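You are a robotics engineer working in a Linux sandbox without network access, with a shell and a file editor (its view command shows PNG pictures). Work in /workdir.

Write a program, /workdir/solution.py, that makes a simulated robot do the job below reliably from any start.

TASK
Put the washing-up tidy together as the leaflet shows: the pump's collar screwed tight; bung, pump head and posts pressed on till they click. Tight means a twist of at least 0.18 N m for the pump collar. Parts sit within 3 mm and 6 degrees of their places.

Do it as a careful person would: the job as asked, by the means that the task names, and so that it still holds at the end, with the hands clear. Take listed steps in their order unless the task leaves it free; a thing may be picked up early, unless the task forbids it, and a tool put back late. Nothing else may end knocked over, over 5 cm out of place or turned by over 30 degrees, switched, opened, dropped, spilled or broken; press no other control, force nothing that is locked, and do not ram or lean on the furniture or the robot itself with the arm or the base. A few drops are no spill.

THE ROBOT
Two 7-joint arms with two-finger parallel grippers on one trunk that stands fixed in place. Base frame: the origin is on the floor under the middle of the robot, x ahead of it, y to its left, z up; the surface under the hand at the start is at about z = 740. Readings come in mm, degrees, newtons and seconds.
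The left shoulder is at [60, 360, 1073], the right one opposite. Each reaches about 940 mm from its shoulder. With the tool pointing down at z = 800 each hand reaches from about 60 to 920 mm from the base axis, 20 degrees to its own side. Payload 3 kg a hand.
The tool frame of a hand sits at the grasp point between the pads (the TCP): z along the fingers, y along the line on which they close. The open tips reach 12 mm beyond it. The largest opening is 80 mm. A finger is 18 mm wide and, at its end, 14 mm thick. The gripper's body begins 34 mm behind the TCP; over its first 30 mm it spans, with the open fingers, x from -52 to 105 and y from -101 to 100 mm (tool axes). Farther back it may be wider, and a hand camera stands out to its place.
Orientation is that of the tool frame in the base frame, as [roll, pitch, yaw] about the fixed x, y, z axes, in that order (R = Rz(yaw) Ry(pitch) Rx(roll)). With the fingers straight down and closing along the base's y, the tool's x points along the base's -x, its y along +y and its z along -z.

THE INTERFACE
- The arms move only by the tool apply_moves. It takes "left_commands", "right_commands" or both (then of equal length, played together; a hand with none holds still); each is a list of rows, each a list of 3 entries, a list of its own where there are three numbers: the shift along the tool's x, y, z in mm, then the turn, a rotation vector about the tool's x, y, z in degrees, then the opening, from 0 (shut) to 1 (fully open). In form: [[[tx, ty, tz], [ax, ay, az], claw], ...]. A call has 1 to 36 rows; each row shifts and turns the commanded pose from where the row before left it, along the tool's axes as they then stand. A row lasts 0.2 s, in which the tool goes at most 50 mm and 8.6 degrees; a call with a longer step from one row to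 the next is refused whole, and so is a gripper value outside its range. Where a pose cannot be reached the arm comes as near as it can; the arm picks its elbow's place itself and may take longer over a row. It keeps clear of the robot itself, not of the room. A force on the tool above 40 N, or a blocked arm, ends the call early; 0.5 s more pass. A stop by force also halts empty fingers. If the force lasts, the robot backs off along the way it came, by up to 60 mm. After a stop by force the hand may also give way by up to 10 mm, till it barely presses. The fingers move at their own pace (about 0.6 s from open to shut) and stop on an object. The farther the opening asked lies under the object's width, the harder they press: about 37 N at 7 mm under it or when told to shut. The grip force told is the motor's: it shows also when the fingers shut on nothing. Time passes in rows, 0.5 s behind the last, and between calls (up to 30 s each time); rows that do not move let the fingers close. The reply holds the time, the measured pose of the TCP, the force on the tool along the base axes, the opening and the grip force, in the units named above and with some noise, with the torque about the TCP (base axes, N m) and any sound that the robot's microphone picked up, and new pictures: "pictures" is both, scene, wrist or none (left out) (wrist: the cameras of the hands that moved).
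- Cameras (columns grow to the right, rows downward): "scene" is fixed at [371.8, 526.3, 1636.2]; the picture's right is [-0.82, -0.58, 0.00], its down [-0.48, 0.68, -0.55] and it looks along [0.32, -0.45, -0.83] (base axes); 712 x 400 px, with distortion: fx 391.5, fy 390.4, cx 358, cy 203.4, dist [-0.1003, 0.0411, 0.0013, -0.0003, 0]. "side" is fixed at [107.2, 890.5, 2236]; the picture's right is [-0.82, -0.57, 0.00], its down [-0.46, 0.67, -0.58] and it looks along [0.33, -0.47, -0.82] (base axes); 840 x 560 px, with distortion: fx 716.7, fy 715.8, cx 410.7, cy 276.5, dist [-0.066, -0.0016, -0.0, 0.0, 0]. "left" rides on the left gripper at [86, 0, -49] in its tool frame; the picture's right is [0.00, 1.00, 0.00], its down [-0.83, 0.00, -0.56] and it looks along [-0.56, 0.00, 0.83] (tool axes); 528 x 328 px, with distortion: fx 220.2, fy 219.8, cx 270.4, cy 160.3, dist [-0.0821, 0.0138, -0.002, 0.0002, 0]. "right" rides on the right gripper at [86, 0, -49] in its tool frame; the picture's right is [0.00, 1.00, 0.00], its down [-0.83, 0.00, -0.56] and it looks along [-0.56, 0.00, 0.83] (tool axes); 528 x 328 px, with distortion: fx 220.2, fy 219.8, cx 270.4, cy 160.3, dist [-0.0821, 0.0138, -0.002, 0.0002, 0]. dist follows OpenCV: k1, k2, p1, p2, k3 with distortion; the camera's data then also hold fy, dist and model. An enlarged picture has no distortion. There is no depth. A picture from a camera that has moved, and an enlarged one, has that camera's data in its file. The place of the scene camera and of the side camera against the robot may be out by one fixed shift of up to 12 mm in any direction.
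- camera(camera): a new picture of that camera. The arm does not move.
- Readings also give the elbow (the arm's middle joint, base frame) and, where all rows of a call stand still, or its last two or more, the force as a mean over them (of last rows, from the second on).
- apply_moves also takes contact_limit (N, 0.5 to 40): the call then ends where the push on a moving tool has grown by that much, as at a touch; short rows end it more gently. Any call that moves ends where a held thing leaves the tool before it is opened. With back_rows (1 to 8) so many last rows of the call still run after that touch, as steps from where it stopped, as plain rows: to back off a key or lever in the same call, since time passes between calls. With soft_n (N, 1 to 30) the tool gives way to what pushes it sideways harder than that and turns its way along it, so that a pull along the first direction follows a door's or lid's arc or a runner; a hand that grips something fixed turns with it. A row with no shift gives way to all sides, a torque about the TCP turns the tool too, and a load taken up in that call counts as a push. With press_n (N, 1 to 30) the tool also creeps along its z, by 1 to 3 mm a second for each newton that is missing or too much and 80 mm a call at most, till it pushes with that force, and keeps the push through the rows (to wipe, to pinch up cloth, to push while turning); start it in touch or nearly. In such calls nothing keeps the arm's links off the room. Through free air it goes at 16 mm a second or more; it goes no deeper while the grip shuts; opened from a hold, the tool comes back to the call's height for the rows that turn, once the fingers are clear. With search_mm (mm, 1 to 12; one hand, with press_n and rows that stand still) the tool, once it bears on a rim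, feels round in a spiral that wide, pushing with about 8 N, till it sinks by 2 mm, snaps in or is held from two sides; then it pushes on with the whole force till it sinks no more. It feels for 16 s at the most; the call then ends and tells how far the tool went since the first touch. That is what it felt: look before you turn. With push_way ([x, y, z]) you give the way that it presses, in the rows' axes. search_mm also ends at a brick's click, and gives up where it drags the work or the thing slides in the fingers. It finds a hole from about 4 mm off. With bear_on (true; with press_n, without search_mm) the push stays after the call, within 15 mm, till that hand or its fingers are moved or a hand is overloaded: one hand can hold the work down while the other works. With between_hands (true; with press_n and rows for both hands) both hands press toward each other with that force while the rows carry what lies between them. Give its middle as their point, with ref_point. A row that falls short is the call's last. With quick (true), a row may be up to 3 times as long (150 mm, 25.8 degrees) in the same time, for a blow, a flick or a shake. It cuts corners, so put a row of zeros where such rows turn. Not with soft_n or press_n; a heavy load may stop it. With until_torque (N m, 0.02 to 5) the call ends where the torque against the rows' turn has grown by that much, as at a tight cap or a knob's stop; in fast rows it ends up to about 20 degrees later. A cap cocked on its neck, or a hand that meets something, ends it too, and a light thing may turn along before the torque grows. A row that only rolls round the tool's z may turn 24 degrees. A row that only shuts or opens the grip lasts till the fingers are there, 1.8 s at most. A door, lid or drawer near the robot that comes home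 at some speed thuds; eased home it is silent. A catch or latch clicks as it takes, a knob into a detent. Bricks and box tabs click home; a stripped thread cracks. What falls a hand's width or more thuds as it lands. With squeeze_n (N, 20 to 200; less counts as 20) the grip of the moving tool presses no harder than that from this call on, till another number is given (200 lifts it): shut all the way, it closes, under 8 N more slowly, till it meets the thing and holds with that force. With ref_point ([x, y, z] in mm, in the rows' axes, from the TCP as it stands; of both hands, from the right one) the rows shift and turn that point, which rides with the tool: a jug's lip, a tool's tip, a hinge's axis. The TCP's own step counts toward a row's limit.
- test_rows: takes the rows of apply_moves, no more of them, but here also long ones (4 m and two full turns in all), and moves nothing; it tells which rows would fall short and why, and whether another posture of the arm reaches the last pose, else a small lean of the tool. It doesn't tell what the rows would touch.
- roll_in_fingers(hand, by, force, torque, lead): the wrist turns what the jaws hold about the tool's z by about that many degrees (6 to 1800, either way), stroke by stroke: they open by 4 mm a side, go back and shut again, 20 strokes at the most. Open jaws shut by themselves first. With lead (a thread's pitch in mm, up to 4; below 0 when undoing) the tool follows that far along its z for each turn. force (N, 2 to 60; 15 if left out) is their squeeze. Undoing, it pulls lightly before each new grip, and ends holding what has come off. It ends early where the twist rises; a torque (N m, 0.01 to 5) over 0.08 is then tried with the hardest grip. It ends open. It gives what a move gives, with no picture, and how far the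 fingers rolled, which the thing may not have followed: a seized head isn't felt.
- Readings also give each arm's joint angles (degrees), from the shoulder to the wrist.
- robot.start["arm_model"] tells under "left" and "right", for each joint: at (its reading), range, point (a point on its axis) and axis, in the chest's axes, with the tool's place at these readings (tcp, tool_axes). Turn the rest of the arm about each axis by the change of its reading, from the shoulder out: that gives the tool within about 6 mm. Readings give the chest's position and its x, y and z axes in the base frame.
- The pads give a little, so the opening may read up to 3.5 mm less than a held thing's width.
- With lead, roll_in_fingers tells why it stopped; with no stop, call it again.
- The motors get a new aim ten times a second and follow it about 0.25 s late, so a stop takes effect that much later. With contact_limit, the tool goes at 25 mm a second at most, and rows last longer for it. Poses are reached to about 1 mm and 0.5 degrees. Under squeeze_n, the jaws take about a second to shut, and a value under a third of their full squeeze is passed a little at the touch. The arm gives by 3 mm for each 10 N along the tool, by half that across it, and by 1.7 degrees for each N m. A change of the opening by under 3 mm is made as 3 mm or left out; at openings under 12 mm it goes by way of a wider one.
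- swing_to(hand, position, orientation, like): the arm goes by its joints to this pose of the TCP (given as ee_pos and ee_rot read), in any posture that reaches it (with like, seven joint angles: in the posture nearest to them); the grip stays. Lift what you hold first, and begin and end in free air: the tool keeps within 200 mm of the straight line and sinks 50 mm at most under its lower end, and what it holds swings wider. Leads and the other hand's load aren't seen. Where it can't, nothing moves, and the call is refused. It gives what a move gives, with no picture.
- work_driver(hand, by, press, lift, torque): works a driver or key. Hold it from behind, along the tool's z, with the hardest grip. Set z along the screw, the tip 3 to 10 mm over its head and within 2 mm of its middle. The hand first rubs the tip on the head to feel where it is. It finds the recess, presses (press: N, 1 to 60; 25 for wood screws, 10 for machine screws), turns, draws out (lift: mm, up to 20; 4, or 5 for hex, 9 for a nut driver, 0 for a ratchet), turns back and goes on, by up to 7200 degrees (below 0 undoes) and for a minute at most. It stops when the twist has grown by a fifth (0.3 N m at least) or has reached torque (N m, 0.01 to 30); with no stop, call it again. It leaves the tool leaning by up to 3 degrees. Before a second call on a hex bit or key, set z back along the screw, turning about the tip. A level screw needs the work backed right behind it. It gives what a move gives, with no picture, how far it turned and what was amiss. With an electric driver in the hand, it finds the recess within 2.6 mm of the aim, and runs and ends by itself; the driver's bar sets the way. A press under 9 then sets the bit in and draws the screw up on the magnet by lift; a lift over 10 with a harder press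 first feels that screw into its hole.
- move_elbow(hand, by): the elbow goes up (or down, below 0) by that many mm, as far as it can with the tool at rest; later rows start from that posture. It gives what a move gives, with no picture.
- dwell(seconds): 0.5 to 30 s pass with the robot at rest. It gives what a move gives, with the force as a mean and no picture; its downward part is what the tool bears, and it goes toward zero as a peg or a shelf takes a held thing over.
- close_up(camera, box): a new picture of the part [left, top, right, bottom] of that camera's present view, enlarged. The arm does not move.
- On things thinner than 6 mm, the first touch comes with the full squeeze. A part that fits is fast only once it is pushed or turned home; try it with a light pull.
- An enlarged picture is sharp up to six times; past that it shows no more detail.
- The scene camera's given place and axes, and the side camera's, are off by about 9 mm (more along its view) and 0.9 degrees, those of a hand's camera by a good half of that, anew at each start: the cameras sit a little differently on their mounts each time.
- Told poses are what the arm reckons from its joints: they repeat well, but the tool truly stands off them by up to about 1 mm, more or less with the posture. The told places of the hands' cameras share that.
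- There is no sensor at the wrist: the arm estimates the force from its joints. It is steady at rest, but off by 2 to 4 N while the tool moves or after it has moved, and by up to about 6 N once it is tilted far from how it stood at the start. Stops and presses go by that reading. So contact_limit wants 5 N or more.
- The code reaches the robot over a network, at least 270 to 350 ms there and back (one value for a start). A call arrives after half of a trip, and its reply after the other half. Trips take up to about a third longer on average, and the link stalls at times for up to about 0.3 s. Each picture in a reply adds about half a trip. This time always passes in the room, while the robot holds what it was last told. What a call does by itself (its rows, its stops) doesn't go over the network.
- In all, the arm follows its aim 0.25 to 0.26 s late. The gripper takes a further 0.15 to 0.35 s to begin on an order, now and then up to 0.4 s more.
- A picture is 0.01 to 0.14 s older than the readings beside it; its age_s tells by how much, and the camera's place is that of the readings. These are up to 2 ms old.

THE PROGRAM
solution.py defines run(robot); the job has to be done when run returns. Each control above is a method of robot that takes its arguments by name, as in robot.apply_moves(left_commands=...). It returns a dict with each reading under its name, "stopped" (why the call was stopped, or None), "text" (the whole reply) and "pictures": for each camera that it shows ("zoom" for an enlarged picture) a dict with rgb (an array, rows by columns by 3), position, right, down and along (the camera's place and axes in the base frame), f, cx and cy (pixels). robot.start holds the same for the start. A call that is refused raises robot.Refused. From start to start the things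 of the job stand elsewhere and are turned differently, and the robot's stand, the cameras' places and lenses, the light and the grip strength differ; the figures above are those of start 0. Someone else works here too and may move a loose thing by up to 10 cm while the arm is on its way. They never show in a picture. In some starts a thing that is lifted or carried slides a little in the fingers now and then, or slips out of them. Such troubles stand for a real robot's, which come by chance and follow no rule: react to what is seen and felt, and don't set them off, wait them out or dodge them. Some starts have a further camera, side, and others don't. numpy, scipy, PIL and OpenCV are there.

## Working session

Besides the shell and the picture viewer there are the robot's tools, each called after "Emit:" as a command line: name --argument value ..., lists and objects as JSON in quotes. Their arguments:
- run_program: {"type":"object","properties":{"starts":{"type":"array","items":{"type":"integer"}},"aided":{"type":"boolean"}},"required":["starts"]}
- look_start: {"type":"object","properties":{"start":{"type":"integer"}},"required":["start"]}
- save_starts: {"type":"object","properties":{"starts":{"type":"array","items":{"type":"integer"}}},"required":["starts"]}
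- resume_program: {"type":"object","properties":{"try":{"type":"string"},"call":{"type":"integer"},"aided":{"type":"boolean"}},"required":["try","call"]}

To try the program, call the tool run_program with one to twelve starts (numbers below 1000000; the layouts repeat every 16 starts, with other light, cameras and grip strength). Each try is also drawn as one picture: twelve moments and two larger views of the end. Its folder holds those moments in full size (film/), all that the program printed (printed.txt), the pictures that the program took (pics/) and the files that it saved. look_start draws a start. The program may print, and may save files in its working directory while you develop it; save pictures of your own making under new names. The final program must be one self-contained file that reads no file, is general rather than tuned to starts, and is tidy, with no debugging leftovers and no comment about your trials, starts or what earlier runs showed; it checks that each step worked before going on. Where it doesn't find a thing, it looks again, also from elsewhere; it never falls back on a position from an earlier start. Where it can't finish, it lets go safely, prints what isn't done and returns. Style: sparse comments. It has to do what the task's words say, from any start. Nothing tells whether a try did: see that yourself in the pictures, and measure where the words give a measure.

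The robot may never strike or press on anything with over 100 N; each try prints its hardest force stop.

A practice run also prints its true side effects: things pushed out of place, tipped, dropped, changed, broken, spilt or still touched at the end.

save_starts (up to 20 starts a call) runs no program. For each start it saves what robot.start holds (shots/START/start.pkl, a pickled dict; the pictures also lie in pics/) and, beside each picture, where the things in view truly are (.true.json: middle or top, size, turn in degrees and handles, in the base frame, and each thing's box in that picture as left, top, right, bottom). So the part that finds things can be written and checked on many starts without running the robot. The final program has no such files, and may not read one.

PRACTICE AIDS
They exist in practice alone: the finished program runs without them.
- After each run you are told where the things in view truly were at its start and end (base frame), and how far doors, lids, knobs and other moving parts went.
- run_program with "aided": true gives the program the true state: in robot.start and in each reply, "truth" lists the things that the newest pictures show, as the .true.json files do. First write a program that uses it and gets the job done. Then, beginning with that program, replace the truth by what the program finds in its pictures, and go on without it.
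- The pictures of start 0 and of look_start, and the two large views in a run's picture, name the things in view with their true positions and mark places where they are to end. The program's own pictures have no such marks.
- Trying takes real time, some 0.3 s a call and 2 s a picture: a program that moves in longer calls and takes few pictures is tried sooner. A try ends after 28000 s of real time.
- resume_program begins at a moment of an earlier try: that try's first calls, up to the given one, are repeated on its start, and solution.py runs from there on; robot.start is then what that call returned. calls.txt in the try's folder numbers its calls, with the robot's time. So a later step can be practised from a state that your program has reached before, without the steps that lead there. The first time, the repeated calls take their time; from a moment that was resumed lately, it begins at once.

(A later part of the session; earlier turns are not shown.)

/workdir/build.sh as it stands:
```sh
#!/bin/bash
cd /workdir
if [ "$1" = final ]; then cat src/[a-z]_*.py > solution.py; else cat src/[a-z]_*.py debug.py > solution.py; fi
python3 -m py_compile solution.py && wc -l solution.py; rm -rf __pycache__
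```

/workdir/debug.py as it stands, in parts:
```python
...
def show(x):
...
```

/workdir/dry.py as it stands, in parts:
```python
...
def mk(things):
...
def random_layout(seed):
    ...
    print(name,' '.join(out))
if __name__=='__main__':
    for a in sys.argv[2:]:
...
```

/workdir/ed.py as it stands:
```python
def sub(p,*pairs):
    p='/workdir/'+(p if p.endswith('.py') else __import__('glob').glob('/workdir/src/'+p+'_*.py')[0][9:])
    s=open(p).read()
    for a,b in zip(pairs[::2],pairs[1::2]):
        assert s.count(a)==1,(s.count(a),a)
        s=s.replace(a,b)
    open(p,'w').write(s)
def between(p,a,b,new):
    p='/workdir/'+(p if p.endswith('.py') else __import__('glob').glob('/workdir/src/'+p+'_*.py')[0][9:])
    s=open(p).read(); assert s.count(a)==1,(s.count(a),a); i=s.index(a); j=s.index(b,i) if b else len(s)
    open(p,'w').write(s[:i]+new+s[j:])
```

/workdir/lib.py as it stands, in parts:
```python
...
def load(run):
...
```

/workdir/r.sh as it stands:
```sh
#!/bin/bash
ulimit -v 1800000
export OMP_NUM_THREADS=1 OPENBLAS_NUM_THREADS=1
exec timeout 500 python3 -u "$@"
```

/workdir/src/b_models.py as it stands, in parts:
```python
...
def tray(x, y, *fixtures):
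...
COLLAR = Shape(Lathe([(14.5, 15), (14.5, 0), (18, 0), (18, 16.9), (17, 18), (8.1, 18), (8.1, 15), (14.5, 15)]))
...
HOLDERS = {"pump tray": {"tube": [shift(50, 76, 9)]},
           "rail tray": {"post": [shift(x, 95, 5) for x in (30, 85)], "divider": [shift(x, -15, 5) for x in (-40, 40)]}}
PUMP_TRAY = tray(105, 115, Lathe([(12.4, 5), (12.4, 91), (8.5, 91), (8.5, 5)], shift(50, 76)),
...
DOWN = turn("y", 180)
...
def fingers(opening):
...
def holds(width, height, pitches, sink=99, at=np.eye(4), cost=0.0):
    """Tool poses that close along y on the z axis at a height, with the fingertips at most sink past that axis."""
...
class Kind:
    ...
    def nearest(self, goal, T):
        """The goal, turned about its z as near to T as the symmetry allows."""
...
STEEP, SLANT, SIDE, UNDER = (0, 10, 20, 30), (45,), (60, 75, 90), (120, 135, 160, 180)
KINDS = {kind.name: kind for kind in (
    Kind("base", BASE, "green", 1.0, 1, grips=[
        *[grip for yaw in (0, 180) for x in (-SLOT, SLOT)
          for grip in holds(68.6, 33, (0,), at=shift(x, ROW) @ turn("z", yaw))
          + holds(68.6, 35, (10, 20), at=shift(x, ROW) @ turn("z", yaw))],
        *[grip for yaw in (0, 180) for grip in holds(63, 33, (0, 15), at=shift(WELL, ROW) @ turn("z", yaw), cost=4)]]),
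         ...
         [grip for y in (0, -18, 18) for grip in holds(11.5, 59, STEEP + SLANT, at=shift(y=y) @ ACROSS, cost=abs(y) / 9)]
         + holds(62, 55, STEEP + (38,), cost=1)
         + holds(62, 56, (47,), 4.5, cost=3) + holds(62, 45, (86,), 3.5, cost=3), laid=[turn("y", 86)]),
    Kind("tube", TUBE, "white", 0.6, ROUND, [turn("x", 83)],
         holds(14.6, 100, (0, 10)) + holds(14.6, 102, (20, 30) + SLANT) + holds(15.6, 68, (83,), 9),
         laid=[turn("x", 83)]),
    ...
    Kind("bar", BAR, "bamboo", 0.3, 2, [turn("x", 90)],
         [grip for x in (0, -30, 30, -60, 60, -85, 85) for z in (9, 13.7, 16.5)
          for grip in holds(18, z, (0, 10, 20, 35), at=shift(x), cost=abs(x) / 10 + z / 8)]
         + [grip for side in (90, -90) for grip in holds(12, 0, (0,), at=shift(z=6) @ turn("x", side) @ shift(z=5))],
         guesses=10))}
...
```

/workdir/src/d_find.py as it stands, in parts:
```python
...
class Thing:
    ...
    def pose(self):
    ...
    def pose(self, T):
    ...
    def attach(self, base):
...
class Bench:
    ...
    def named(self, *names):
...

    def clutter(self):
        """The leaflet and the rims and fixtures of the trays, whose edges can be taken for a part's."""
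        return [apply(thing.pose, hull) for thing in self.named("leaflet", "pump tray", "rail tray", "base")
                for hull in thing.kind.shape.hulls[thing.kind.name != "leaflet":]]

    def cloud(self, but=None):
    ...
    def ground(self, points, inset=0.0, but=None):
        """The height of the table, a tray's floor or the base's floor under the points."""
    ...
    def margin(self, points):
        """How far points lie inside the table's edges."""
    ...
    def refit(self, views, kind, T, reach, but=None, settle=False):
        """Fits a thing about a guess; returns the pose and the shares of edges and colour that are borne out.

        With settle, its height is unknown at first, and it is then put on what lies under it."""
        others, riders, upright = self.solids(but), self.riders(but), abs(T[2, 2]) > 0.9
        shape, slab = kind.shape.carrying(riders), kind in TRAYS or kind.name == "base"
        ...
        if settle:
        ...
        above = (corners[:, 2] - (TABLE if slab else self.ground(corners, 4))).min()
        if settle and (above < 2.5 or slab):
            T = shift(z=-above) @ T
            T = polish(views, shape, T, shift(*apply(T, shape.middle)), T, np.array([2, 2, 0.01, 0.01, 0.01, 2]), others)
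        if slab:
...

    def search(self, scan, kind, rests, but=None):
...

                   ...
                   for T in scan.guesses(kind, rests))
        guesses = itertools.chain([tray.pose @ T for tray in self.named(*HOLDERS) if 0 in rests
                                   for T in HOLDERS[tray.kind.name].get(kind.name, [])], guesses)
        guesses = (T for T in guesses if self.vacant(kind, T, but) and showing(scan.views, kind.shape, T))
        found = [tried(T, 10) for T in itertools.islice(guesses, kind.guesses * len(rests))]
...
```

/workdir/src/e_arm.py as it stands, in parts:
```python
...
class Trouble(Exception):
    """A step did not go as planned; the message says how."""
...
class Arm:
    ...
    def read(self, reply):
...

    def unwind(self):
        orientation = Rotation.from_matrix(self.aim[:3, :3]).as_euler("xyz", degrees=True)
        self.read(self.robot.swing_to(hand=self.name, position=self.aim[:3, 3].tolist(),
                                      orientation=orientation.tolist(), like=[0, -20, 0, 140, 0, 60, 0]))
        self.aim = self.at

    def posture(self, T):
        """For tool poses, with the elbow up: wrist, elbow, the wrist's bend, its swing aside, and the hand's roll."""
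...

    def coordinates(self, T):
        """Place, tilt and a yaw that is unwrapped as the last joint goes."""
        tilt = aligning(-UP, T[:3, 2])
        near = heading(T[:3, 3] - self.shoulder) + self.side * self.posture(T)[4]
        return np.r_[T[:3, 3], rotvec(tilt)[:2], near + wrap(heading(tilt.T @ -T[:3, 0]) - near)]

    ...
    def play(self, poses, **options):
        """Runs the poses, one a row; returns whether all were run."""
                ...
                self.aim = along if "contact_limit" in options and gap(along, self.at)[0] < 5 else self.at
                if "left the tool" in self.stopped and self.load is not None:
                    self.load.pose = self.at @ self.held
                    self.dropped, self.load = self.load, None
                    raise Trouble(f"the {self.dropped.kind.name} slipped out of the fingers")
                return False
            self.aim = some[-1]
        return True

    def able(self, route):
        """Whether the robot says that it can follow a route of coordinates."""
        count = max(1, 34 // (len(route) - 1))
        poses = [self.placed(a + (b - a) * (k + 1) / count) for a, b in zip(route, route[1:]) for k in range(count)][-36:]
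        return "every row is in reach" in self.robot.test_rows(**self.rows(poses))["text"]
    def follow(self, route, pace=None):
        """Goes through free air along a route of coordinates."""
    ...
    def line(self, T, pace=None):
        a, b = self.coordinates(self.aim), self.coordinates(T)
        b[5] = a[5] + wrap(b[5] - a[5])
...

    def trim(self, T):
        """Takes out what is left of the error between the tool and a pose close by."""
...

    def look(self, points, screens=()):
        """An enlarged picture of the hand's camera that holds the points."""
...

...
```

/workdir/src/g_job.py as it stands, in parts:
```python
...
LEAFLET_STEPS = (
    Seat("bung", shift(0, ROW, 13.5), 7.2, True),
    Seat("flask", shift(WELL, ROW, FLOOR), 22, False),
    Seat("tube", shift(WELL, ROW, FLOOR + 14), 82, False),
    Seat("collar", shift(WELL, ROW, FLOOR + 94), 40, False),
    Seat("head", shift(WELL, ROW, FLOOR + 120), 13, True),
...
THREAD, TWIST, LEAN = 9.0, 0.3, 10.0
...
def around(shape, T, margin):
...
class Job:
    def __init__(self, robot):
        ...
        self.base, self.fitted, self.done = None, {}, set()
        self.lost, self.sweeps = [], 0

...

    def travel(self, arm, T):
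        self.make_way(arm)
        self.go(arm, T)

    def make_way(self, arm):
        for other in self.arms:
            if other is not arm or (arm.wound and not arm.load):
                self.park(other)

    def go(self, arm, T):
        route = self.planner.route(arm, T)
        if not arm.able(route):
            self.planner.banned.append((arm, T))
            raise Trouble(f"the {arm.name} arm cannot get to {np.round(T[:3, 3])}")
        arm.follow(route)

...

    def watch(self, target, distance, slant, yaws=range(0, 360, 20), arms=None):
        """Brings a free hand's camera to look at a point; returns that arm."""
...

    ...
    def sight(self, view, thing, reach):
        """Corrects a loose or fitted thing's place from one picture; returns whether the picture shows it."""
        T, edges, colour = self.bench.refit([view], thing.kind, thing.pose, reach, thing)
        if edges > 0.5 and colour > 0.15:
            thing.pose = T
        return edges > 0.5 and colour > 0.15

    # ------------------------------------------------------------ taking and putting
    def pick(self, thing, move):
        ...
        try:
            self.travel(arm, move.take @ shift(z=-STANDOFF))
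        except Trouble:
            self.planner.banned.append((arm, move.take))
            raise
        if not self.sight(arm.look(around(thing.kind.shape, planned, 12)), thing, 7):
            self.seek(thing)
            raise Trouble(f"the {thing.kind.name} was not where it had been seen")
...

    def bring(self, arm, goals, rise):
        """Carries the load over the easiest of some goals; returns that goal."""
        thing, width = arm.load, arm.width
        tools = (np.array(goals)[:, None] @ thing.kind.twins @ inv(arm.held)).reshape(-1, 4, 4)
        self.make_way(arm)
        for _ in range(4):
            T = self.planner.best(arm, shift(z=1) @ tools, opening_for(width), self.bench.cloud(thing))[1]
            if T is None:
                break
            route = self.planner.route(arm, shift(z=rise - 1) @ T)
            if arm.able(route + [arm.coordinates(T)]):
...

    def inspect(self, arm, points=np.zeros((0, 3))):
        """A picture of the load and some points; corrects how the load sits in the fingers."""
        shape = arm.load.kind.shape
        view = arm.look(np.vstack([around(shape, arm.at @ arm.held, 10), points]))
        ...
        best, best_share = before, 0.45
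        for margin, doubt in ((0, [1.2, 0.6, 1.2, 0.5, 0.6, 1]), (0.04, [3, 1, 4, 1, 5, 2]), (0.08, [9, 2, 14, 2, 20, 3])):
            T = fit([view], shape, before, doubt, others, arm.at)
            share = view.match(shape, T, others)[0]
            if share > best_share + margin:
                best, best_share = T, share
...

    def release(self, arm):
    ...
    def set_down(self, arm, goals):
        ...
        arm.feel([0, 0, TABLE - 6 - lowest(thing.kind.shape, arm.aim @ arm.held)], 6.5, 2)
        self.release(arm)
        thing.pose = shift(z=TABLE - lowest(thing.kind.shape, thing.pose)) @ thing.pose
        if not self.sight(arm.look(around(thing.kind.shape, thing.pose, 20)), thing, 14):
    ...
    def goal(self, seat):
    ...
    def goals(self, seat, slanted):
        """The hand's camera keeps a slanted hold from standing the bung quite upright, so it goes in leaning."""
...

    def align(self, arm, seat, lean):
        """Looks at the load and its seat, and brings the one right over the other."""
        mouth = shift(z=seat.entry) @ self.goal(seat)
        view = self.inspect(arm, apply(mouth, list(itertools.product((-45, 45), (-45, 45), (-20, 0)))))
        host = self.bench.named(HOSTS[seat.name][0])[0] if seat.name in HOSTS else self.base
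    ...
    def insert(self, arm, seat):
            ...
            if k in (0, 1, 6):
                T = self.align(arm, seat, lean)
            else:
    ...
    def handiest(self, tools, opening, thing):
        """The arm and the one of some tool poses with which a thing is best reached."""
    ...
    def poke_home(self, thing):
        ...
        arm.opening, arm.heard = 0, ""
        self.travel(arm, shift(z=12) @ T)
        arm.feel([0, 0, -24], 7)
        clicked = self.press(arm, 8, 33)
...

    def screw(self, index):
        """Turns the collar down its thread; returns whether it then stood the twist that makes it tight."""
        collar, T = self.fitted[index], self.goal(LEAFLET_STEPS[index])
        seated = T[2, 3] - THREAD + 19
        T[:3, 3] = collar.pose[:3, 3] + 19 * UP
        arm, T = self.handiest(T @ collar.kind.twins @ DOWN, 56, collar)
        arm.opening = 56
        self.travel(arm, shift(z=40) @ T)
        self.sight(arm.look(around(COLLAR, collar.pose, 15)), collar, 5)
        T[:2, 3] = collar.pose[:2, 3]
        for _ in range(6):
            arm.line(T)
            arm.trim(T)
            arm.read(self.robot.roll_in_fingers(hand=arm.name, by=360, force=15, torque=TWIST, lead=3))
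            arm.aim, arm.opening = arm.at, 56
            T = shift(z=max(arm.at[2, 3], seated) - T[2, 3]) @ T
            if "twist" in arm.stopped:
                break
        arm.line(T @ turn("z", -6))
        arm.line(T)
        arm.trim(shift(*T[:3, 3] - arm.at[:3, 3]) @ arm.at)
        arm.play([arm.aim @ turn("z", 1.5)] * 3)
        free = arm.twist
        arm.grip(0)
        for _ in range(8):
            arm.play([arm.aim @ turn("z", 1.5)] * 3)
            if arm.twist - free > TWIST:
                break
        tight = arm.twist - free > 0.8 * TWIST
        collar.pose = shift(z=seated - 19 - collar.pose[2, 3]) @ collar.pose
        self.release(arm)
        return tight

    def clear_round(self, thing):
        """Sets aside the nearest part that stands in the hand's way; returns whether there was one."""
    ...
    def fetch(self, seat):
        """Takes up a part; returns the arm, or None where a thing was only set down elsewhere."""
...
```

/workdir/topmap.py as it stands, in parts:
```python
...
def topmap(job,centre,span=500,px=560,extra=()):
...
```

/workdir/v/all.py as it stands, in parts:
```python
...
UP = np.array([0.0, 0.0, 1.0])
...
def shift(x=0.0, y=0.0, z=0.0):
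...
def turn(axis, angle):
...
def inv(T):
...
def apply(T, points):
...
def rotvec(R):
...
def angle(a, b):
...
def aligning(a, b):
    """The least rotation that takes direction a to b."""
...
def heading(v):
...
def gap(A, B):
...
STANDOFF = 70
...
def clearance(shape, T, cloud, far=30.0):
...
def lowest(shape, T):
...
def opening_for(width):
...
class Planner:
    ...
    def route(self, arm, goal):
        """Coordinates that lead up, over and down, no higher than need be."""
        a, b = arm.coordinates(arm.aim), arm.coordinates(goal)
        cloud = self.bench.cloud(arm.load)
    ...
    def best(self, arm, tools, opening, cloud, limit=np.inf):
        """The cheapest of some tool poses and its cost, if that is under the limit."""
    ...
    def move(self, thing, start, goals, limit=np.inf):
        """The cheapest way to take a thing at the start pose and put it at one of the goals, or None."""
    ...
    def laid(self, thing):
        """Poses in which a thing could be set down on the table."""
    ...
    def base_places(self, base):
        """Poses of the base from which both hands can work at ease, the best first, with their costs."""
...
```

View /workdir/v/a.png

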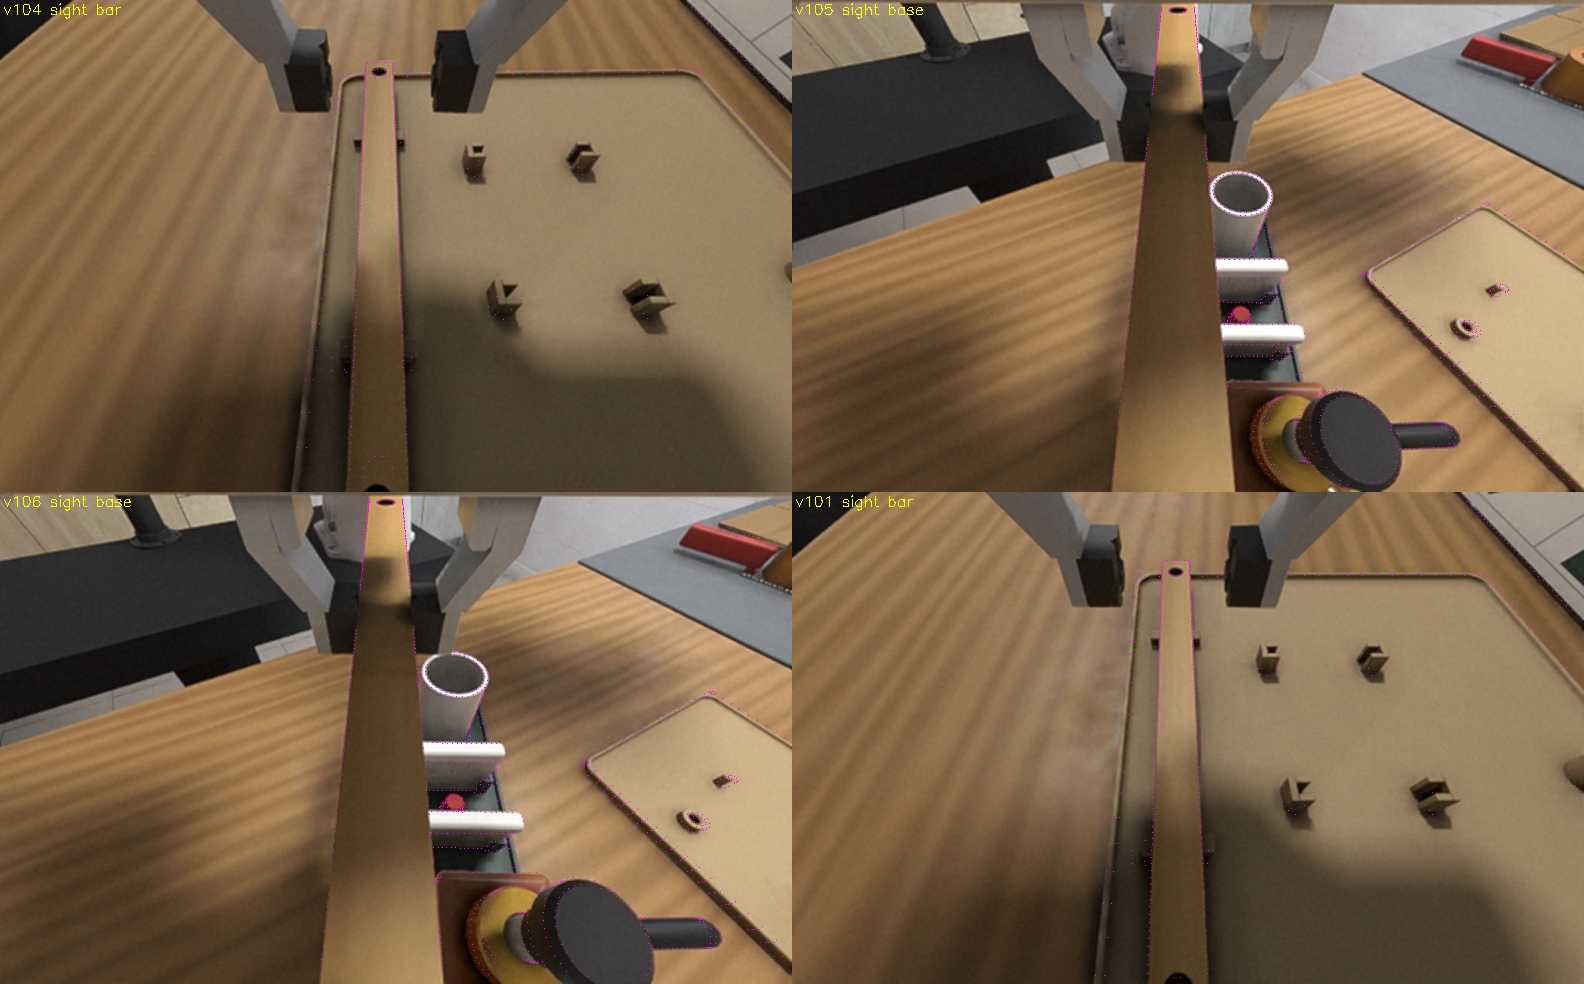

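```bash
cd /workdir; cat > t.py <<'EOF'
from ed import *
sub('e', '''    def unwind(self):
        orientation = Rotation.from_matrix(self.aim[:3, :3]).as_euler("xyz", degrees=True)
        self.read(self.robot.swing_to(hand=self.name, position=self.aim[:3, 3].tolist(),
                                      orientation=orientation.tolist(), like=[0, -20, 0, 140, 0, 60, 0]))
        self.aim = self.at
''','''    def unwind(self, T):
        """Swings the tool to a pose, with the joints near their middles."""
        orientation = Rotation.from_matrix(T[:3, :3]).as_euler("xyz", degrees=True)
        self.read(self.robot.swing_to(hand=self.name, position=T[:3, 3].tolist(),
                                      orientation=orientation.tolist(), like=[0, -20, 0, 140, 0, 60, 0]))
        self.aim = self.at
        self.check_load()

    def check_load(self):
        if self.load and ("left the tool" in self.stopped or self.width < self.load.kind.thinnest - 5):
            self.load.pose = self.at @ self.held
            self.dropped, self.load = self.load, None
            raise Trouble(f"the {self.dropped.kind.name} slipped out of the fingers")
''',
'''    def coordinates(self, T):
        """Place, tilt and a yaw that is unwrapped as the last joint goes."""
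        tilt = aligning(-UP, T[:3, 2])
        near = heading(T[:3, 3] - self.shoulder) + self.side * self.posture(T)[4]
''','''    def coordinates(self, T=None):
        """Place, tilt and a yaw that is unwrapped as the last joint goes, of a pose or of the present aim."""
        T, roll = (self.aim, self.joints[6]) if T is None else (T, self.posture(T)[4])
        tilt, near = aligning(-UP, T[:3, 2]), heading(T[:3, 3] - self.shoulder) + self.side * roll
''',
'''                if "left the tool" in self.stopped and self.load is not None:
                    self.load.pose = self.at @ self.held
                    self.dropped, self.load = self.load, None
                    raise Trouble(f"the {self.dropped.kind.name} slipped out of the fingers")
                return False
            self.aim = some[-1]
        return True
''','''            else:
                self.aim = some[-1]
            self.check_load()
            if self.stopped:
                return False
        return True
''',
"a, b = self.coordinates(self.aim), self.coordinates(T)","a, b = self.coordinates(), self.coordinates(T)")
sub('f',"a, b = arm.coordinates(arm.aim), arm.coordinates(goal)","a, b = arm.coordinates(), arm.coordinates(goal)")
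between('g','    def travel(self, arm, T):','    def watch(','''    def travel(self, arm, T, *beyond):
        if not self.go(arm, T, *beyond):
            raise Trouble(f"the {arm.name} arm cannot get to {np.round(T[:3, 3])}")

    def go(self, arm, T, *beyond):
        """Takes the tool to a pose, if it can get there and on to some others; returns whether it could."""
        for other in self.arms:
            if other is not arm or (arm.wound and not arm.load):
                self.park(other)
        for afresh in (False, True):
            if afresh:
                self.park(arm, afresh)
            route = self.planner.route(arm, T)
            if arm.able(route + [arm.coordinates(P) for P in beyond]):
                arm.follow(route)
                return True
        self.planner.banned += [(arm, P) for P in (T, *beyond)]
        return False

    def park(self, arm, afresh=False):
        """Takes an arm up to its own side, and if need be brings its joints back to their middles."""
        T = shift(470, 480 * arm.side, 1100) @ DOWN
        if afresh or arm.wound or arm.side * arm.aim[1, 3] < 380 or arm.aim[2, 3] < 1060 or arm.aim[0, 3] > 560:
            route = self.planner.route(arm, T)
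            if arm.able(route):
                arm.follow(route)
            else:
                arm.line(shift(z=1080 - arm.aim[2, 3]) @ arm.aim)
            if afresh or arm.wound or gap(arm.at, T)[0] > 10:
                arm.unwind(T)

''')
sub('g','''        try:
            self.travel(arm, move.take @ shift(z=-STANDOFF))
        except Trouble:
            self.planner.banned.append((arm, move.take))
            raise
''','''        self.travel(arm, move.take @ shift(z=-STANDOFF), move.take)
''',
'''        self.make_way(arm)
        for _ in range(4):
            T = self.planner.best(arm, shift(z=1) @ tools, opening_for(width), self.bench.cloud(thing))[1]
            if T is None:
                break
            route = self.planner.route(arm, shift(z=rise - 1) @ T)
            if arm.able(route + [arm.coordinates(T)]):
                arm.follow(route)
                return shift(z=-1) @ T @ arm.held
            if arm.wound:
                self.park(arm)
            else:
                self.planner.banned.append((arm, T))
''','''        for _ in range(4):
            T = self.planner.best(arm, shift(z=1) @ tools, opening_for(width), self.bench.cloud(thing))[1]
            if T is not None and self.go(arm, shift(z=rise - 1) @ T, T):
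                return shift(z=-1) @ T @ arm.held
''',
'''        if edges > 0.5 and colour > 0.15:
            thing.pose = T
        return edges > 0.5 and colour > 0.15
''','''        shown = edges + min(colour, 0.15) > 0.65
        if shown:
            thing.pose = T
        return shown
''',
"        self.travel(arm, shift(z=12) @ T)\n","        self.travel(arm, shift(z=12) @ T, T)\n")
between('g','    def screw(self, index):','    def clear_round(','''    def screw(self, index):
        """Turns the collar down its thread; returns whether it is tight."""
        collar, T = self.fitted[index], shift(z=19) @ self.goal(LEAFLET_STEPS[index])
        seated = T[2, 3] - THREAD
        arm, T = self.handiest(T @ collar.kind.twins @ DOWN, 56, collar)
        arm.opening = 56
        self.travel(arm, shift(z=40) @ T, T)
        if not self.sight(arm.look(around(COLLAR, collar.pose, 15)), collar, 5):
            self.lost.append(self.base)
            raise Trouble("the collar is not where it was")
        T[:3, 3] = collar.pose[:3, 3] + 19 * UP
        for _ in range(6):
            level = shift(*T[:3, 3]) @ turn("z", arm.coordinates()[5]) @ DOWN
            arm.line(level)
            arm.trim(level)
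            arm.read(self.robot.roll_in_fingers(hand=arm.name, by=360, force=15, torque=TWIST, lead=3))
            arm.aim, T[2, 3] = arm.at, max(arm.at[2, 3], seated)
            if "twist" in arm.stopped:
                self.stalls += 1
                break
        T[2, 3], collar.pose = seated, shift(z=seated - 19 - collar.pose[2, 3]) @ collar.pose
        arm.follow([arm.coordinates(), arm.coordinates(T @ turn("z", -6))])
        arm.line(T)
        arm.trim(pose(arm.at[:3, :3], T[:3, 3]))
        try:
            return arm.wrench(TWIST) > 0.75 * TWIST or self.stalls > 2
        finally:
            arm.opening = 56
            arm.line(arm.aim)
            self.release(arm)

''')
sub('g',"self.lost, self.sweeps = [], 0","self.lost, self.sweeps, self.stalls = [], 0, 0",
'''            arm.opening = 56
            arm.line(arm.aim)
            self.release(arm)
''','''            self.release(arm)
''')
sub('e','''    def look(self''','''    def wrench(self, torque):
        """Shuts the fingers and turns them on, up to a torque; returns the most that they met."""
        def bent():
            return -rotvec(inv(self.aim) @ self.at)[2] / 1.7

        self.play([self.aim @ turn("z", 1.5)] * 3)
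        free, most = self.twist + bent(), 0
        self.grip(0)
        for _ in range(12):
            self.play([self.aim @ turn("z", 1.5)] * 3)
            most = max(most, (self.twist + bent() - free) / 2)
            if most > torque:
                break
        return most

    def look(self''',
'''        def bent():
            return -rotvec(inv(self.aim) @ self.at)[2] / 1.7

        self.play([self.aim @ turn("z", 1.5)] * 3)
        free, most = self.twist + bent(), 0
        self.grip(0)
        for _ in range(12):
            self.play([self.aim @ turn("z", 1.5)] * 3)
            most = max(most, (self.twist + bent() - free) / 2)
''','''        def turned():
            """The mean of the torque reading and of what the arm's give tells."""
            self.play([self.aim @ turn("z", 1.5)] * 3)
            return (self.twist + rotvec(inv(self.at) @ self.aim)[2] / 1.7) / 2

        free, most = turned(), 0
        self.grip(0)
        for _ in range(12):
            most = max(most, turned() - free)
''')
sub('b','''"divider": [shift(x, -15, 5) for x in (-40, 40)]}}''','''"divider": [shift(x, -15, 5) for x in (-40, 40)],
                         "bar": [shift(0, -100, 12)]}}''',
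'''         [grip for x in (0, -30, 30, -60, 60, -85, 85) for z in (9, 13.7, 16.5)
          for grip in holds(18, z, (0, 10, 20, 35), at=shift(x), cost=abs(x) / 10 + z / 8)]
''','''         [grip for x in (-42, -60, -80, 0, 40, 80) for z in (9, 13.7, 16.5)
          for grip in holds(18, z, (0, 10, 20, 35), at=shift(x), cost=abs(x + 42) / 10 + z / 8)]
''')
sub('d','''        if settle and (above < 2.5 or slab):
''','''        holding = [H for H in self.holders(kind) if gap(kind.nearest(H, T), T) < (12, 99) and T[2, 2] > 0.98]
        above = T[2, 3] - holding[0][2, 3] if holding else above
        if settle and (above < 2.5 or slab or holding):
''',
'''        guesses = itertools.chain([tray.pose @ T for tray in self.named(*HOLDERS) if 0 in rests
                                   for T in HOLDERS[tray.kind.name].get(kind.name, [])], guesses)
''','''        guesses = itertools.chain(self.holders(kind) if 0 in rests else [], guesses)
''',
'''    def clutter(self):''','''    def holders(self, kind):
        return [tray.pose @ T for tray in self.named(*HOLDERS) for T in HOLDERS[tray.kind.name].get(kind.name, [])]

    def clutter(self):''',
"if gap(kind.nearest(H, T), T) < (12, 99) and T[2, 2] > 0.98]","if gap(H, T)[0] < 12 and T[2, 2] > 0.98]")
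EOF
./r.sh t.py; ./build.sh; grep -n -A400 "fit_part 10" runs/022_start21/log.txt | sed 's/  */ /g' | cut -c1-200 | tail -42 | head -30
```

```text
2024 solution.py
625-1022 1818 set_down right (<450.0 -45.0 740.0 t0.0 y0.0> <450.0 -45.0 740.0 t0.0 y30.0> <450.0 -45.0 740.0 t0.0 y60.0> <450.0 -45.0 740.0 t0.0 y90.0>)
626-1022 1818 bring right (<450.0 -45.0 740.0 t0.0 y0.0> <450.0 -45.0 740.0 t0.0 y30.0> <450.0 -45.0 740.0 t0.0 y60.0> <450.0 -45.0 740.0 t0.0 y90.0>) 24
627-1022 1818 TROUBLE the bar cannot be put down as it is held
628-1022 1818 set_down right (<450.0 -45.0 740.1 t0.0 y149.7> <450.0 -45.0 740.1 t0.0 y-165.3> <450.0 -45.0 740.1 t0.0 y-120.3> <450.0 -45.0 740.1 t0.0 y-75.3>)
629-1022 1818 bring right (<450.0 -45.0 740.1 t0.0 y149.7> <450.0 -45.0 740.1 t0.0 y-165.3> <450.0 -45.0 740.1 t0.0 y-120.3> <450.0 -45.0 740.1 t0.0 y-75.3>) 24
630-1022 1818 TROUBLE the bar cannot be put down as it is held
631:1022 1818 fit_part 10
632-1022 1818 fetch bar
633-1022 1818 set_down right (<450.0 -45.0 740.0 t0.0 y0.0> <450.0 -45.0 740.0 t0.0 y30.0> <450.0 -45.0 740.0 t0.0 y60.0> <450.0 -45.0 740.0 t0.0 y90.0>)
634-1022 1818 bring right (<450.0 -45.0 740.0 t0.0 y0.0> <450.0 -45.0 740.0 t0.0 y30.0> <450.0 -45.0 740.0 t0.0 y60.0> <450.0 -45.0 740.0 t0.0 y90.0>) 24
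635-1022 1818 TROUBLE the bar cannot be put down as it is held
636-1022 1818 set_down right (<450.0 -45.0 740.1 t0.0 y149.7> <450.0 -45.0 740.1 t0.0 y-165.3> <450.0 -45.0 740.1 t0.0 y-120.3> <450.0 -45.0 740.1 t0.0 y-75.3>)
637-1022 1818 bring right (<450.0 -45.0 740.1 t0.0 y149.7> <450.0 -45.0 740.1 t0.0 y-165.3> <450.0 -45.0 740.1 t0.0 y-120.3> <450.0 -45.0 740.1 t0.0 y-75.3>) 24
638-1022 1818 TROUBLE the bar cannot be put down as it is held
639:1022 1818 fit_part 10
640-1022 1818 fetch bar
641-1022 1818 set_down right (<450.0 -45.0 740.0 t0.0 y0.0> <450.0 -45.0 740.0 t0.0 y30.0> <450.0 -45.0 740.0 t0.0 y60.0> <450.0 -45.0 740.0 t0.0 y90.0>)
642-1022 1818 bring right (<450.0 -45.0 740.0 t0.0 y0.0> <450.0 -45.0 740.0 t0.0 y30.0> <450.0 -45.0 740.0 t0.0 y60.0> <450.0 -45.0 740.0 t0.0 y90.0>) 24
643-1022 1818 TROUBLE the bar cannot be put down as it is held
644-1022 1818 set_down right (<450.0 -45.0 740.1 t0.0 y149.7> <450.0 -45.0 740.1 t0.0 y-165.3> <450.0 -45.0 740.1 t0.0 y-120.3> <450.0 -45.0 740.1 t0.0 y-75.3>)
645-1022 1818 bring right (<450.0 -45.0 740.1 t0.0 y149.7> <450.0 -45.0 740.1 t0.0 y-165.3> <450.0 -45.0 740.1 t0.0 y-120.3> <450.0 -45.0 740.1 t0.0 y-75.3>) 24
646-1022 1818 TROUBLE the bar cannot be put down as it is held
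647-1022 1818 set_down right (<450.0 -45.0 740.0 t0.0 y0.0> <450.0 -45.0 740.0 t0.0 y30.0> <450.0 -45.0 740.0 t0.0 y60.0> <450.0 -45.0 740.0 t0.0 y90.0>)
648-1022 1818 bring right (<450.0 -45.0 740.0 t0.0 y0.0> <450.0 -45.0 740.0 t0.0 y30.0> <450.0 -45.0 740.0 t0.0 y60.0> <450.0 -45.0 740.0 t0.0 y90.0>) 24
649-1022 1818 TROUBLE the bar cannot be put down as it is held
650-1022 1818 set_down right (<450.0 -45.0 740.1 t0.0 y149.7> <450.0 -45.0 740.1 t0.0 y-165.3> <450.0 -45.0 740.1 t0.0 y-120.3> <450.0 -45.0 740.1 t0.0 y-75.3>)
651-1022 1818 bring right (<450.0 -45.0 740.1 t0.0 y149.7> <450.0 -45.0 740.1 t0.0 y-165.3> <450.0 -45.0 740.1 t0.0 y-120.3> <450.0 -45.0 740.1 t0.0 y-75.3>) 24
652-1022 1818 TROUBLE the bar cannot be put down as it is held
653-1022 1818 set_down right (<450.0 -45.0 740.0 t0.0 y0.0> <450.0 -45.0 740.0 t0.0 y30.0> <450.0 -45.0 740.0 t0.0 y60.0> <450.0 -45.0 740.0 t0.0 y90.0>)
654-1022 1818 bring right (<450.0 -45.0 740.0 t0.0 y0.0> <450.0 -45.0 740.0 t0.0 y30.0> <450.0 -45.0 740.0 t0.0 y60.0> <450.0 -45.0 740.0 t0.0 y90.0>) 24
```

```bash
cd /workdir; cat > t.py <<'EOF'
from ed import *
sub('g','''        for _ in range(4):
            T = self.planner.best(arm, shift(z=1) @ tools, opening_for(width), self.bench.cloud(thing))[1]
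            if T is not None and self.go(arm, shift(z=rise - 1) @ T, T):
                return shift(z=-1) @ T @ arm.held
''','''        tools[:, 2, 3] += np.clip(self.bench.ground(tools[:, :3, 3]) + 1 - lowest(fingers(width), tools), 1, 9)
        for _ in range(4):
            T = self.planner.best(arm, tools, width, self.bench.cloud(thing))[1]
            if T is not None and self.go(arm, shift(z=rise - 1) @ T, T):
                return shift(z=-1) @ T @ arm.held
''',"thing, width = arm.load, arm.width\n        tools","thing, width = arm.load, opening_for(arm.width)\n        tools",
'''    def inspect(self, arm, points=np.zeros((0, 3))):
        """A picture of the load and some points; corrects how the load sits in the fingers."""
''','''    def inspect(self, arm, points=np.zeros((0, 3)), trust=0.04):
        """A picture of the load and some points; corrects how the load sits, a large slide only if it fits better."""
''',
'''        for margin, doubt in ((0, [1.2, 0.6, 1.2, 0.5, 0.6, 1]), (0.04, [3, 1, 4, 1, 5, 2]), (0.08, [9, 2, 14, 2, 20, 3])):
''','''        for k, doubt in enumerate(([1.2, 0.6, 1.2, 0.5, 0.6, 1], [3, 1, 4, 1, 5, 2], [9, 2, 14, 2, 20, 3])):
''',"best_share + margin","best_share + k * trust",
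"    def align(self, arm, seat, lean):","    def align(self, arm, seat, lean, trust):",
"(-45, 45), (-20, 0)))))","(-45, 45), (-20, 0)))), trust)",
"T = self.align(arm, seat, lean)","T = self.align(arm, seat, lean, 0.015 if k else 0.04)")
EOF
./r.sh t.py; cat > rec.py <<'EOF'
from dry import *
def scene(seed,index,rest,where='way'):
    r=np.random.default_rng(seed); job=mk(random_layout(seed))
    pl=job.planner.base_places(job.base)[0][1]; job.base.pose=pl
    for i in range(index):
        seat=LEAFLET_STEPS[i]; th=[t for t in job.bench.named(seat.name) if t.base is None][0]; th.pose=job.goal(seat); th.attach(job.base); job.fitted[i]=th
    seat=LEAFLET_STEPS[index]; th=[t for t in job.bench.named(seat.name) if t.base is None][0]
    a,b=th.pose[:2,3],job.goal(seat)[:2,3]; cloud=job.bench.cloud(th)
    for _ in range(2000):
        f=r.uniform(0,1); p=a+(b-a)*f+r.normal(size=2)*35
        T=shift(*p,0)@turn('z',r.uniform(0,360))@th.kind.rests[rest]; c=apply(shift(z=740)@T,th.kind.shape.corners); g=job.bench.ground(c,4)
        if np.ptp(g)>0: continue
        T=shift(z=g[0])@T
        if job.bench.margin(c).min()>5 and clearance(th.kind.shape,T,cloud[cloud[:,2]>g[0]+1],5)>1: break
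    th.pose=T; return job,seat,th,g[0]
def chain(job,seat,th):
    out=[]
    def pick(thing,move):
        g=inv(thing.pose)@move.take
        out.append('%s%s%.0f(p%.0f t%.0f%s)'%('' if thing is th else thing.kind.name+':',move.arm.name[0],move.cost,angle(g[:3,2],-UP),angle(move.take[:3,2],-UP),'u' if move.take[2,0]>0 else 'd')); job._t=thing
    def set_down(arm,goals): job._t.pose=goals[0]; out[-1]+='v%.0f'%angle(goals[0][:3,2],UP)
    job.pick,job.set_down=pick,set_down
    job.bench.things=[t for t in job.bench.things if t is th or t.kind is not th.kind or t.base is not None]
    for n in range(6):
        try: arm=job.fetch(seat)
        except Trouble as e: out.append('T'); job.lost=[]; break
        if arm: return ' '.join(out),True
    return ' '.join(out)+' FAIL',False
if __name__=='__main__':
    for name in sys.argv[1].split(','):
        index=[s.name for s in LEAFLET_STEPS].index(name)
        for rest in (eval(sys.argv[3]) if len(sys.argv)>3 else range(len(KINDS[name].rests))):
            res=[]; t0=time.time()
            for seed in eval(sys.argv[2]):
                job,seat,th,g=scene(seed,index,rest); s,ok=chain(job,seat,th); res.append('%d[%d] %s'%(seed,g-740,s))
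                if not ok: cv2.imwrite(f'v/fail_{name}{rest}_{seed}.png',topmap(job,th.middle))
            print(name,rest,'%.0fs'%(time.time()-t0),' | '.join(res))
EOF
(./r.sh rec.py tube,post,divider 'range(4)' [1] > o1 2>&1 &) ; ./r.sh rec.py flask,cup,collar,head 'range(4)' '[1]' > o2 2>&1; sleep 5; cat o1 o2
```

```text
tube 1 10s 0[0] r1(p83 t0d)v83 r0(p83 t0d)v83 r0(p83 t0d)v83 r0(p83 t0d)v83 r0(p83 t0d)v83 r0(p83 t0u)v83 FAIL | 1[0] l0(p83 t0d)v83 l0(p83 t0d)v83 l0(p83 t0d)v83 l0(p83 t0d)v83 l0(p83 t0d)v83 l0(p83 t0d)v83 FAIL | 2[0] l5(p83 t0d)v83 l0(p83 t0d)v83 l0(p83 t0d)v83 l0(p83 t0d)v83 l0(p83 t0d)v83 l0(p83 t0d)v83 FAIL | 3[0] l0(p83 t0d)v83 l0(p83 t0d)v83 l0(p83 t0d)v83 l0(p83 t0d)v83 l0(p83 t0d)v83 l0(p83 t0d)v83 FAIL
post 1 5s 0[0] r0(p90 t0d)v90 r10(p45 t45u) | 1[0] r13(p45 t45u) | 2[0] r2(p90 t0d)v90 r9(p45 t45u) | 3[5] l7(p90 t0d)v90 l12(p45 t45u)
divider 1 52s 0[0] r7(p86 t0d)v86 l3(p86 t0d)v86 l3(p86 t0d)v86 l3(p86 t0d)v86 l3(p86 t0d)v86 l3(p86 t0d)v86 FAIL | 1[0] r3(p86 t0d)v86 r3(p86 t0d)v86 r3(p86 t0d)v86 r3(p86 t0d)v86 r3(p86 t0d)v86 r3(p86 t0d)v86 FAIL | 2[0] T FAIL | 3[0] l3(p86 t0d)v86 l3(p86 t0d)v86 l3(p86 t0d)v86 l3(p86 t0d)v86 l3(p86 t0d)v86 l3(p86 t0d)v86 FAIL
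flask 1 32s 0[0] l15(p60 t36d) | 1[0] T FAIL | 2[0] l4(p90 t0d)v90 l10(p50 t40u) | 3[0] l7(p90 t0d)v90 l12(p40 t50u)
cup 1 13s 0[0] T FAIL | 1[0] l7(p90 t15d)v90 l15(p45 t45u) | 2[0] r20(p45 t45u)v0 l1(p0 t0d) | 3[0] r16(p45 t45u)v0 l0(p0 t0d)
collar 1 12s 0[0] T FAIL | 1[0] l4(p90 t0d)v90 r9(p45 t45u) | 2[0] l3(p90 t0d)v90 l9(p45 t45u) | 3[0] l10(p45 t45u)
```

```bash
cd /workdir; cat o2 | tail -5; cat > t.py <<'EOF'
from ed import *
sub('b','''holds(14.6, 102, (20, 30) + SLANT) + holds(15.6, 68, (83,), 9),''','''holds(14.6, 102, (20, 30)) + holds(14.6, 102, (36, 45, 56), 12)
         + holds(15.6, 68, (83,), 9),''',
'''holds(62, 55, STEEP + (38,), cost=1)
         + holds(62, 56, (47,), 4.5, cost=3)''','''holds(62, 55, STEEP, cost=1)
         + holds(62, 56, (39, 46), 4.5, cost=3)''')
EOF
./r.sh t.py; (./r.sh rec.py tube,divider 'range(6)' [1] > o1 2>&1 &) ; ./r.sh rec.py head 'range(4)' '[1,2,3]' > o2 2>&1; sleep 5; cat o1 o2
```

```text
flask 1 32s 0[0] l15(p60 t36d) | 1[0] T FAIL | 2[0] l4(p90 t0d)v90 l10(p50 t40u) | 3[0] l7(p90 t0d)v90 l12(p40 t50u)
cup 1 13s 0[0] T FAIL | 1[0] l7(p90 t15d)v90 l15(p45 t45u) | 2[0] r20(p45 t45u)v0 l1(p0 t0d) | 3[0] r16(p45 t45u)v0 l0(p0 t0d)
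collar 1 12s 0[0] T FAIL | 1[0] l4(p90 t0d)v90 r9(p45 t45u) | 2[0] l3(p90 t0d)v90 l9(p45 t45u) | 3[0] l10(p45 t45u)
tube 1 18s 0[0] r1(p83 t0d)v83 l9(p56 t27u) | 1[0] l9(p56 t27u) | 2[0] l5(p83 t0d)v83 l9(p36 t47u) | 3[0] l10(p56 t27u) | 4[0] l19(p56 t27u) | 5[0] l10(p56 t27u)
divider 1 85s 0[0] r7(p86 t0d)v86 l24(p39 t47u) | 1[0] r3(p86 t0d)v86 r3(p86 t0d)v86 r3(p86 t0d)v86 r3(p86 t0d)v86 r3(p86 t0d)v86 r3(p86 t0d)v86 FAIL | 2[0] T FAIL | 3[0] l3(p86 t0d)v86 l3(p86 t0d)v86 l3(p86 t0d)v86 l3(p86 t0d)v86 l3(p86 t0d)v86 l3(p86 t0d)v86 FAIL | 4[0] r4(p86 t0d)v86 r21(p39 t47u) | 5[0] r6(p86 t0d)v86 l3(p86 t0d)v86 l3(p86 t0d)v86 l3(p86 t0d)v86 l3(p86 t0d)v86 l3(p86 t0d)v86 FAIL
```

```bash
cd /workdir; cat > t.py <<'EOF'
from rec import *
for seed in (1,3):
    job,seat,th,g=scene(seed,5,1); print(seed,show(job.base.pose),show(th.pose))
    gr=[g for g in th.kind.grips if g[2]==3 and g[1]==62]
    why(job,th,[job.goal(seat)],gr,job.bench.cloud(th))
t0=time.time(); job,seat,th,g=scene(0,4,1); print(time.time()-t0, len(th.kind.grips), len(job.planner.laid(th)))
t0=time.time(); print(show(job.planner.move(th,th.pose,[job.goal(seat)])), time.time()-t0)
poses=job.planner.laid(th)
t0=time.time(); print(show(job.planner.move(th,th.pose,poses)), time.time()-t0)
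EOF
timeout 200 ./r.sh t.py
```

```text
1 <550.0 80.0 740.0 t0.0 y135.0> <615.6 -90.0 741.9 t86.0 y-18.5>
left pitch 39 <583.6 63.4 809.0 t39.0 y135.0> strain 3.1/3.1 low f 40.6 p 55.3 w 271 clear [ 17.32 -22.87  30.  ] crowd inf
left pitch 46 <583.8 63.2 809.0 t46.0 y135.0> strain 6.6/6.6 low f 40.8 p 47.1 w 262 clear [ 16.98 -22.93  30.  ] crowd inf
left pitch 46 <583.8 63.2 809.0 t46.0 y-45.0> strain 11.3/11.3 low f 40.8 p 6.6 w 262 clear [ 16.98 -22.93  30.  ] crowd inf
left pitch 39 <583.6 63.4 809.0 t39.0 y-45.0> strain 7.7/7.7 low f 40.6 p 20.8 w 271 clear [ 17.32 -22.87  30.  ] crowd inf
right pitch 39 <568.8 78.2 809.0 t39.0 y-45.0> strain 3.2/3.2 low f 40.6 p 55.3 w 250 clear [18.01 14.99 30.  ] crowd 0.3
right pitch 46 <568.5 78.5 809.0 t46.0 y-45.0> strain 4.7/4.7 low f 40.8 p 47.1 w 241 clear [17.84 28.41 30.  ] crowd 0.0
right pitch 46 <583.8 63.2 809.0 t46.0 y-45.0> strain 4.7/4.7 low f 40.8 p 6.6 w 243 clear [ 16.98 -22.93  18.49] crowd inf
right pitch 39 <583.6 63.4 809.0 t39.0 y-45.0> strain 3.3/3.3 low f 40.6 p 20.8 w 253 clear [ 17.32 -22.87  24.26] crowd inf
3 <550.0 100.0 740.0 t0.0 y180.0> <484.4 -59.1 741.9 t86.0 y64.9>
left pitch 39 <585.5 112.0 809.0 t39.0 y180.0> strain 3.1/3.1 low f 40.6 p 55.3 w 270 clear [ 17.32 -22.87  30.  ] crowd inf
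left pitch 46 <585.8 112.0 809.0 t46.0 y180.0> strain 4.4/4.4 low f 40.8 p 47.1 w 261 clear [ 16.98 -22.93  30.  ] crowd inf
left pitch 46 <585.8 112.0 809.0 t46.0 y-0.0> strain 6.4/6.4 low f 40.8 p 6.6 w 261 clear [ 16.98 -22.93  30.  ] crowd inf
left pitch 39 <585.5 112.0 809.0 t39.0 y-0.0> strain 5.2/5.2 low f 40.6 p 20.8 w 270 clear [ 17.32 -22.87  30.  ] crowd inf
right pitch 39 <564.5 112.0 809.0 t39.0 y-0.0> strain 6.7/6.7 low f 40.6 p 55.3 w 238 clear [18.01 14.99 30.  ] crowd 0.3
right pitch 46 <564.2 112.0 809.0 t46.0 y-0.0> strain 7.4/7.4 low f 40.8 p 47.1 w 231 clear [17.84 28.41 30.  ] crowd 0.0
0.20328259468078613 130 192
None 0.10938334465026855
Move(0.9 left w18 <581.6 93.0 768.0 t0.0 y125.9> -> <660.0 47.0 768.0 t0.0 y0.0>) 0.9154884815216064
```

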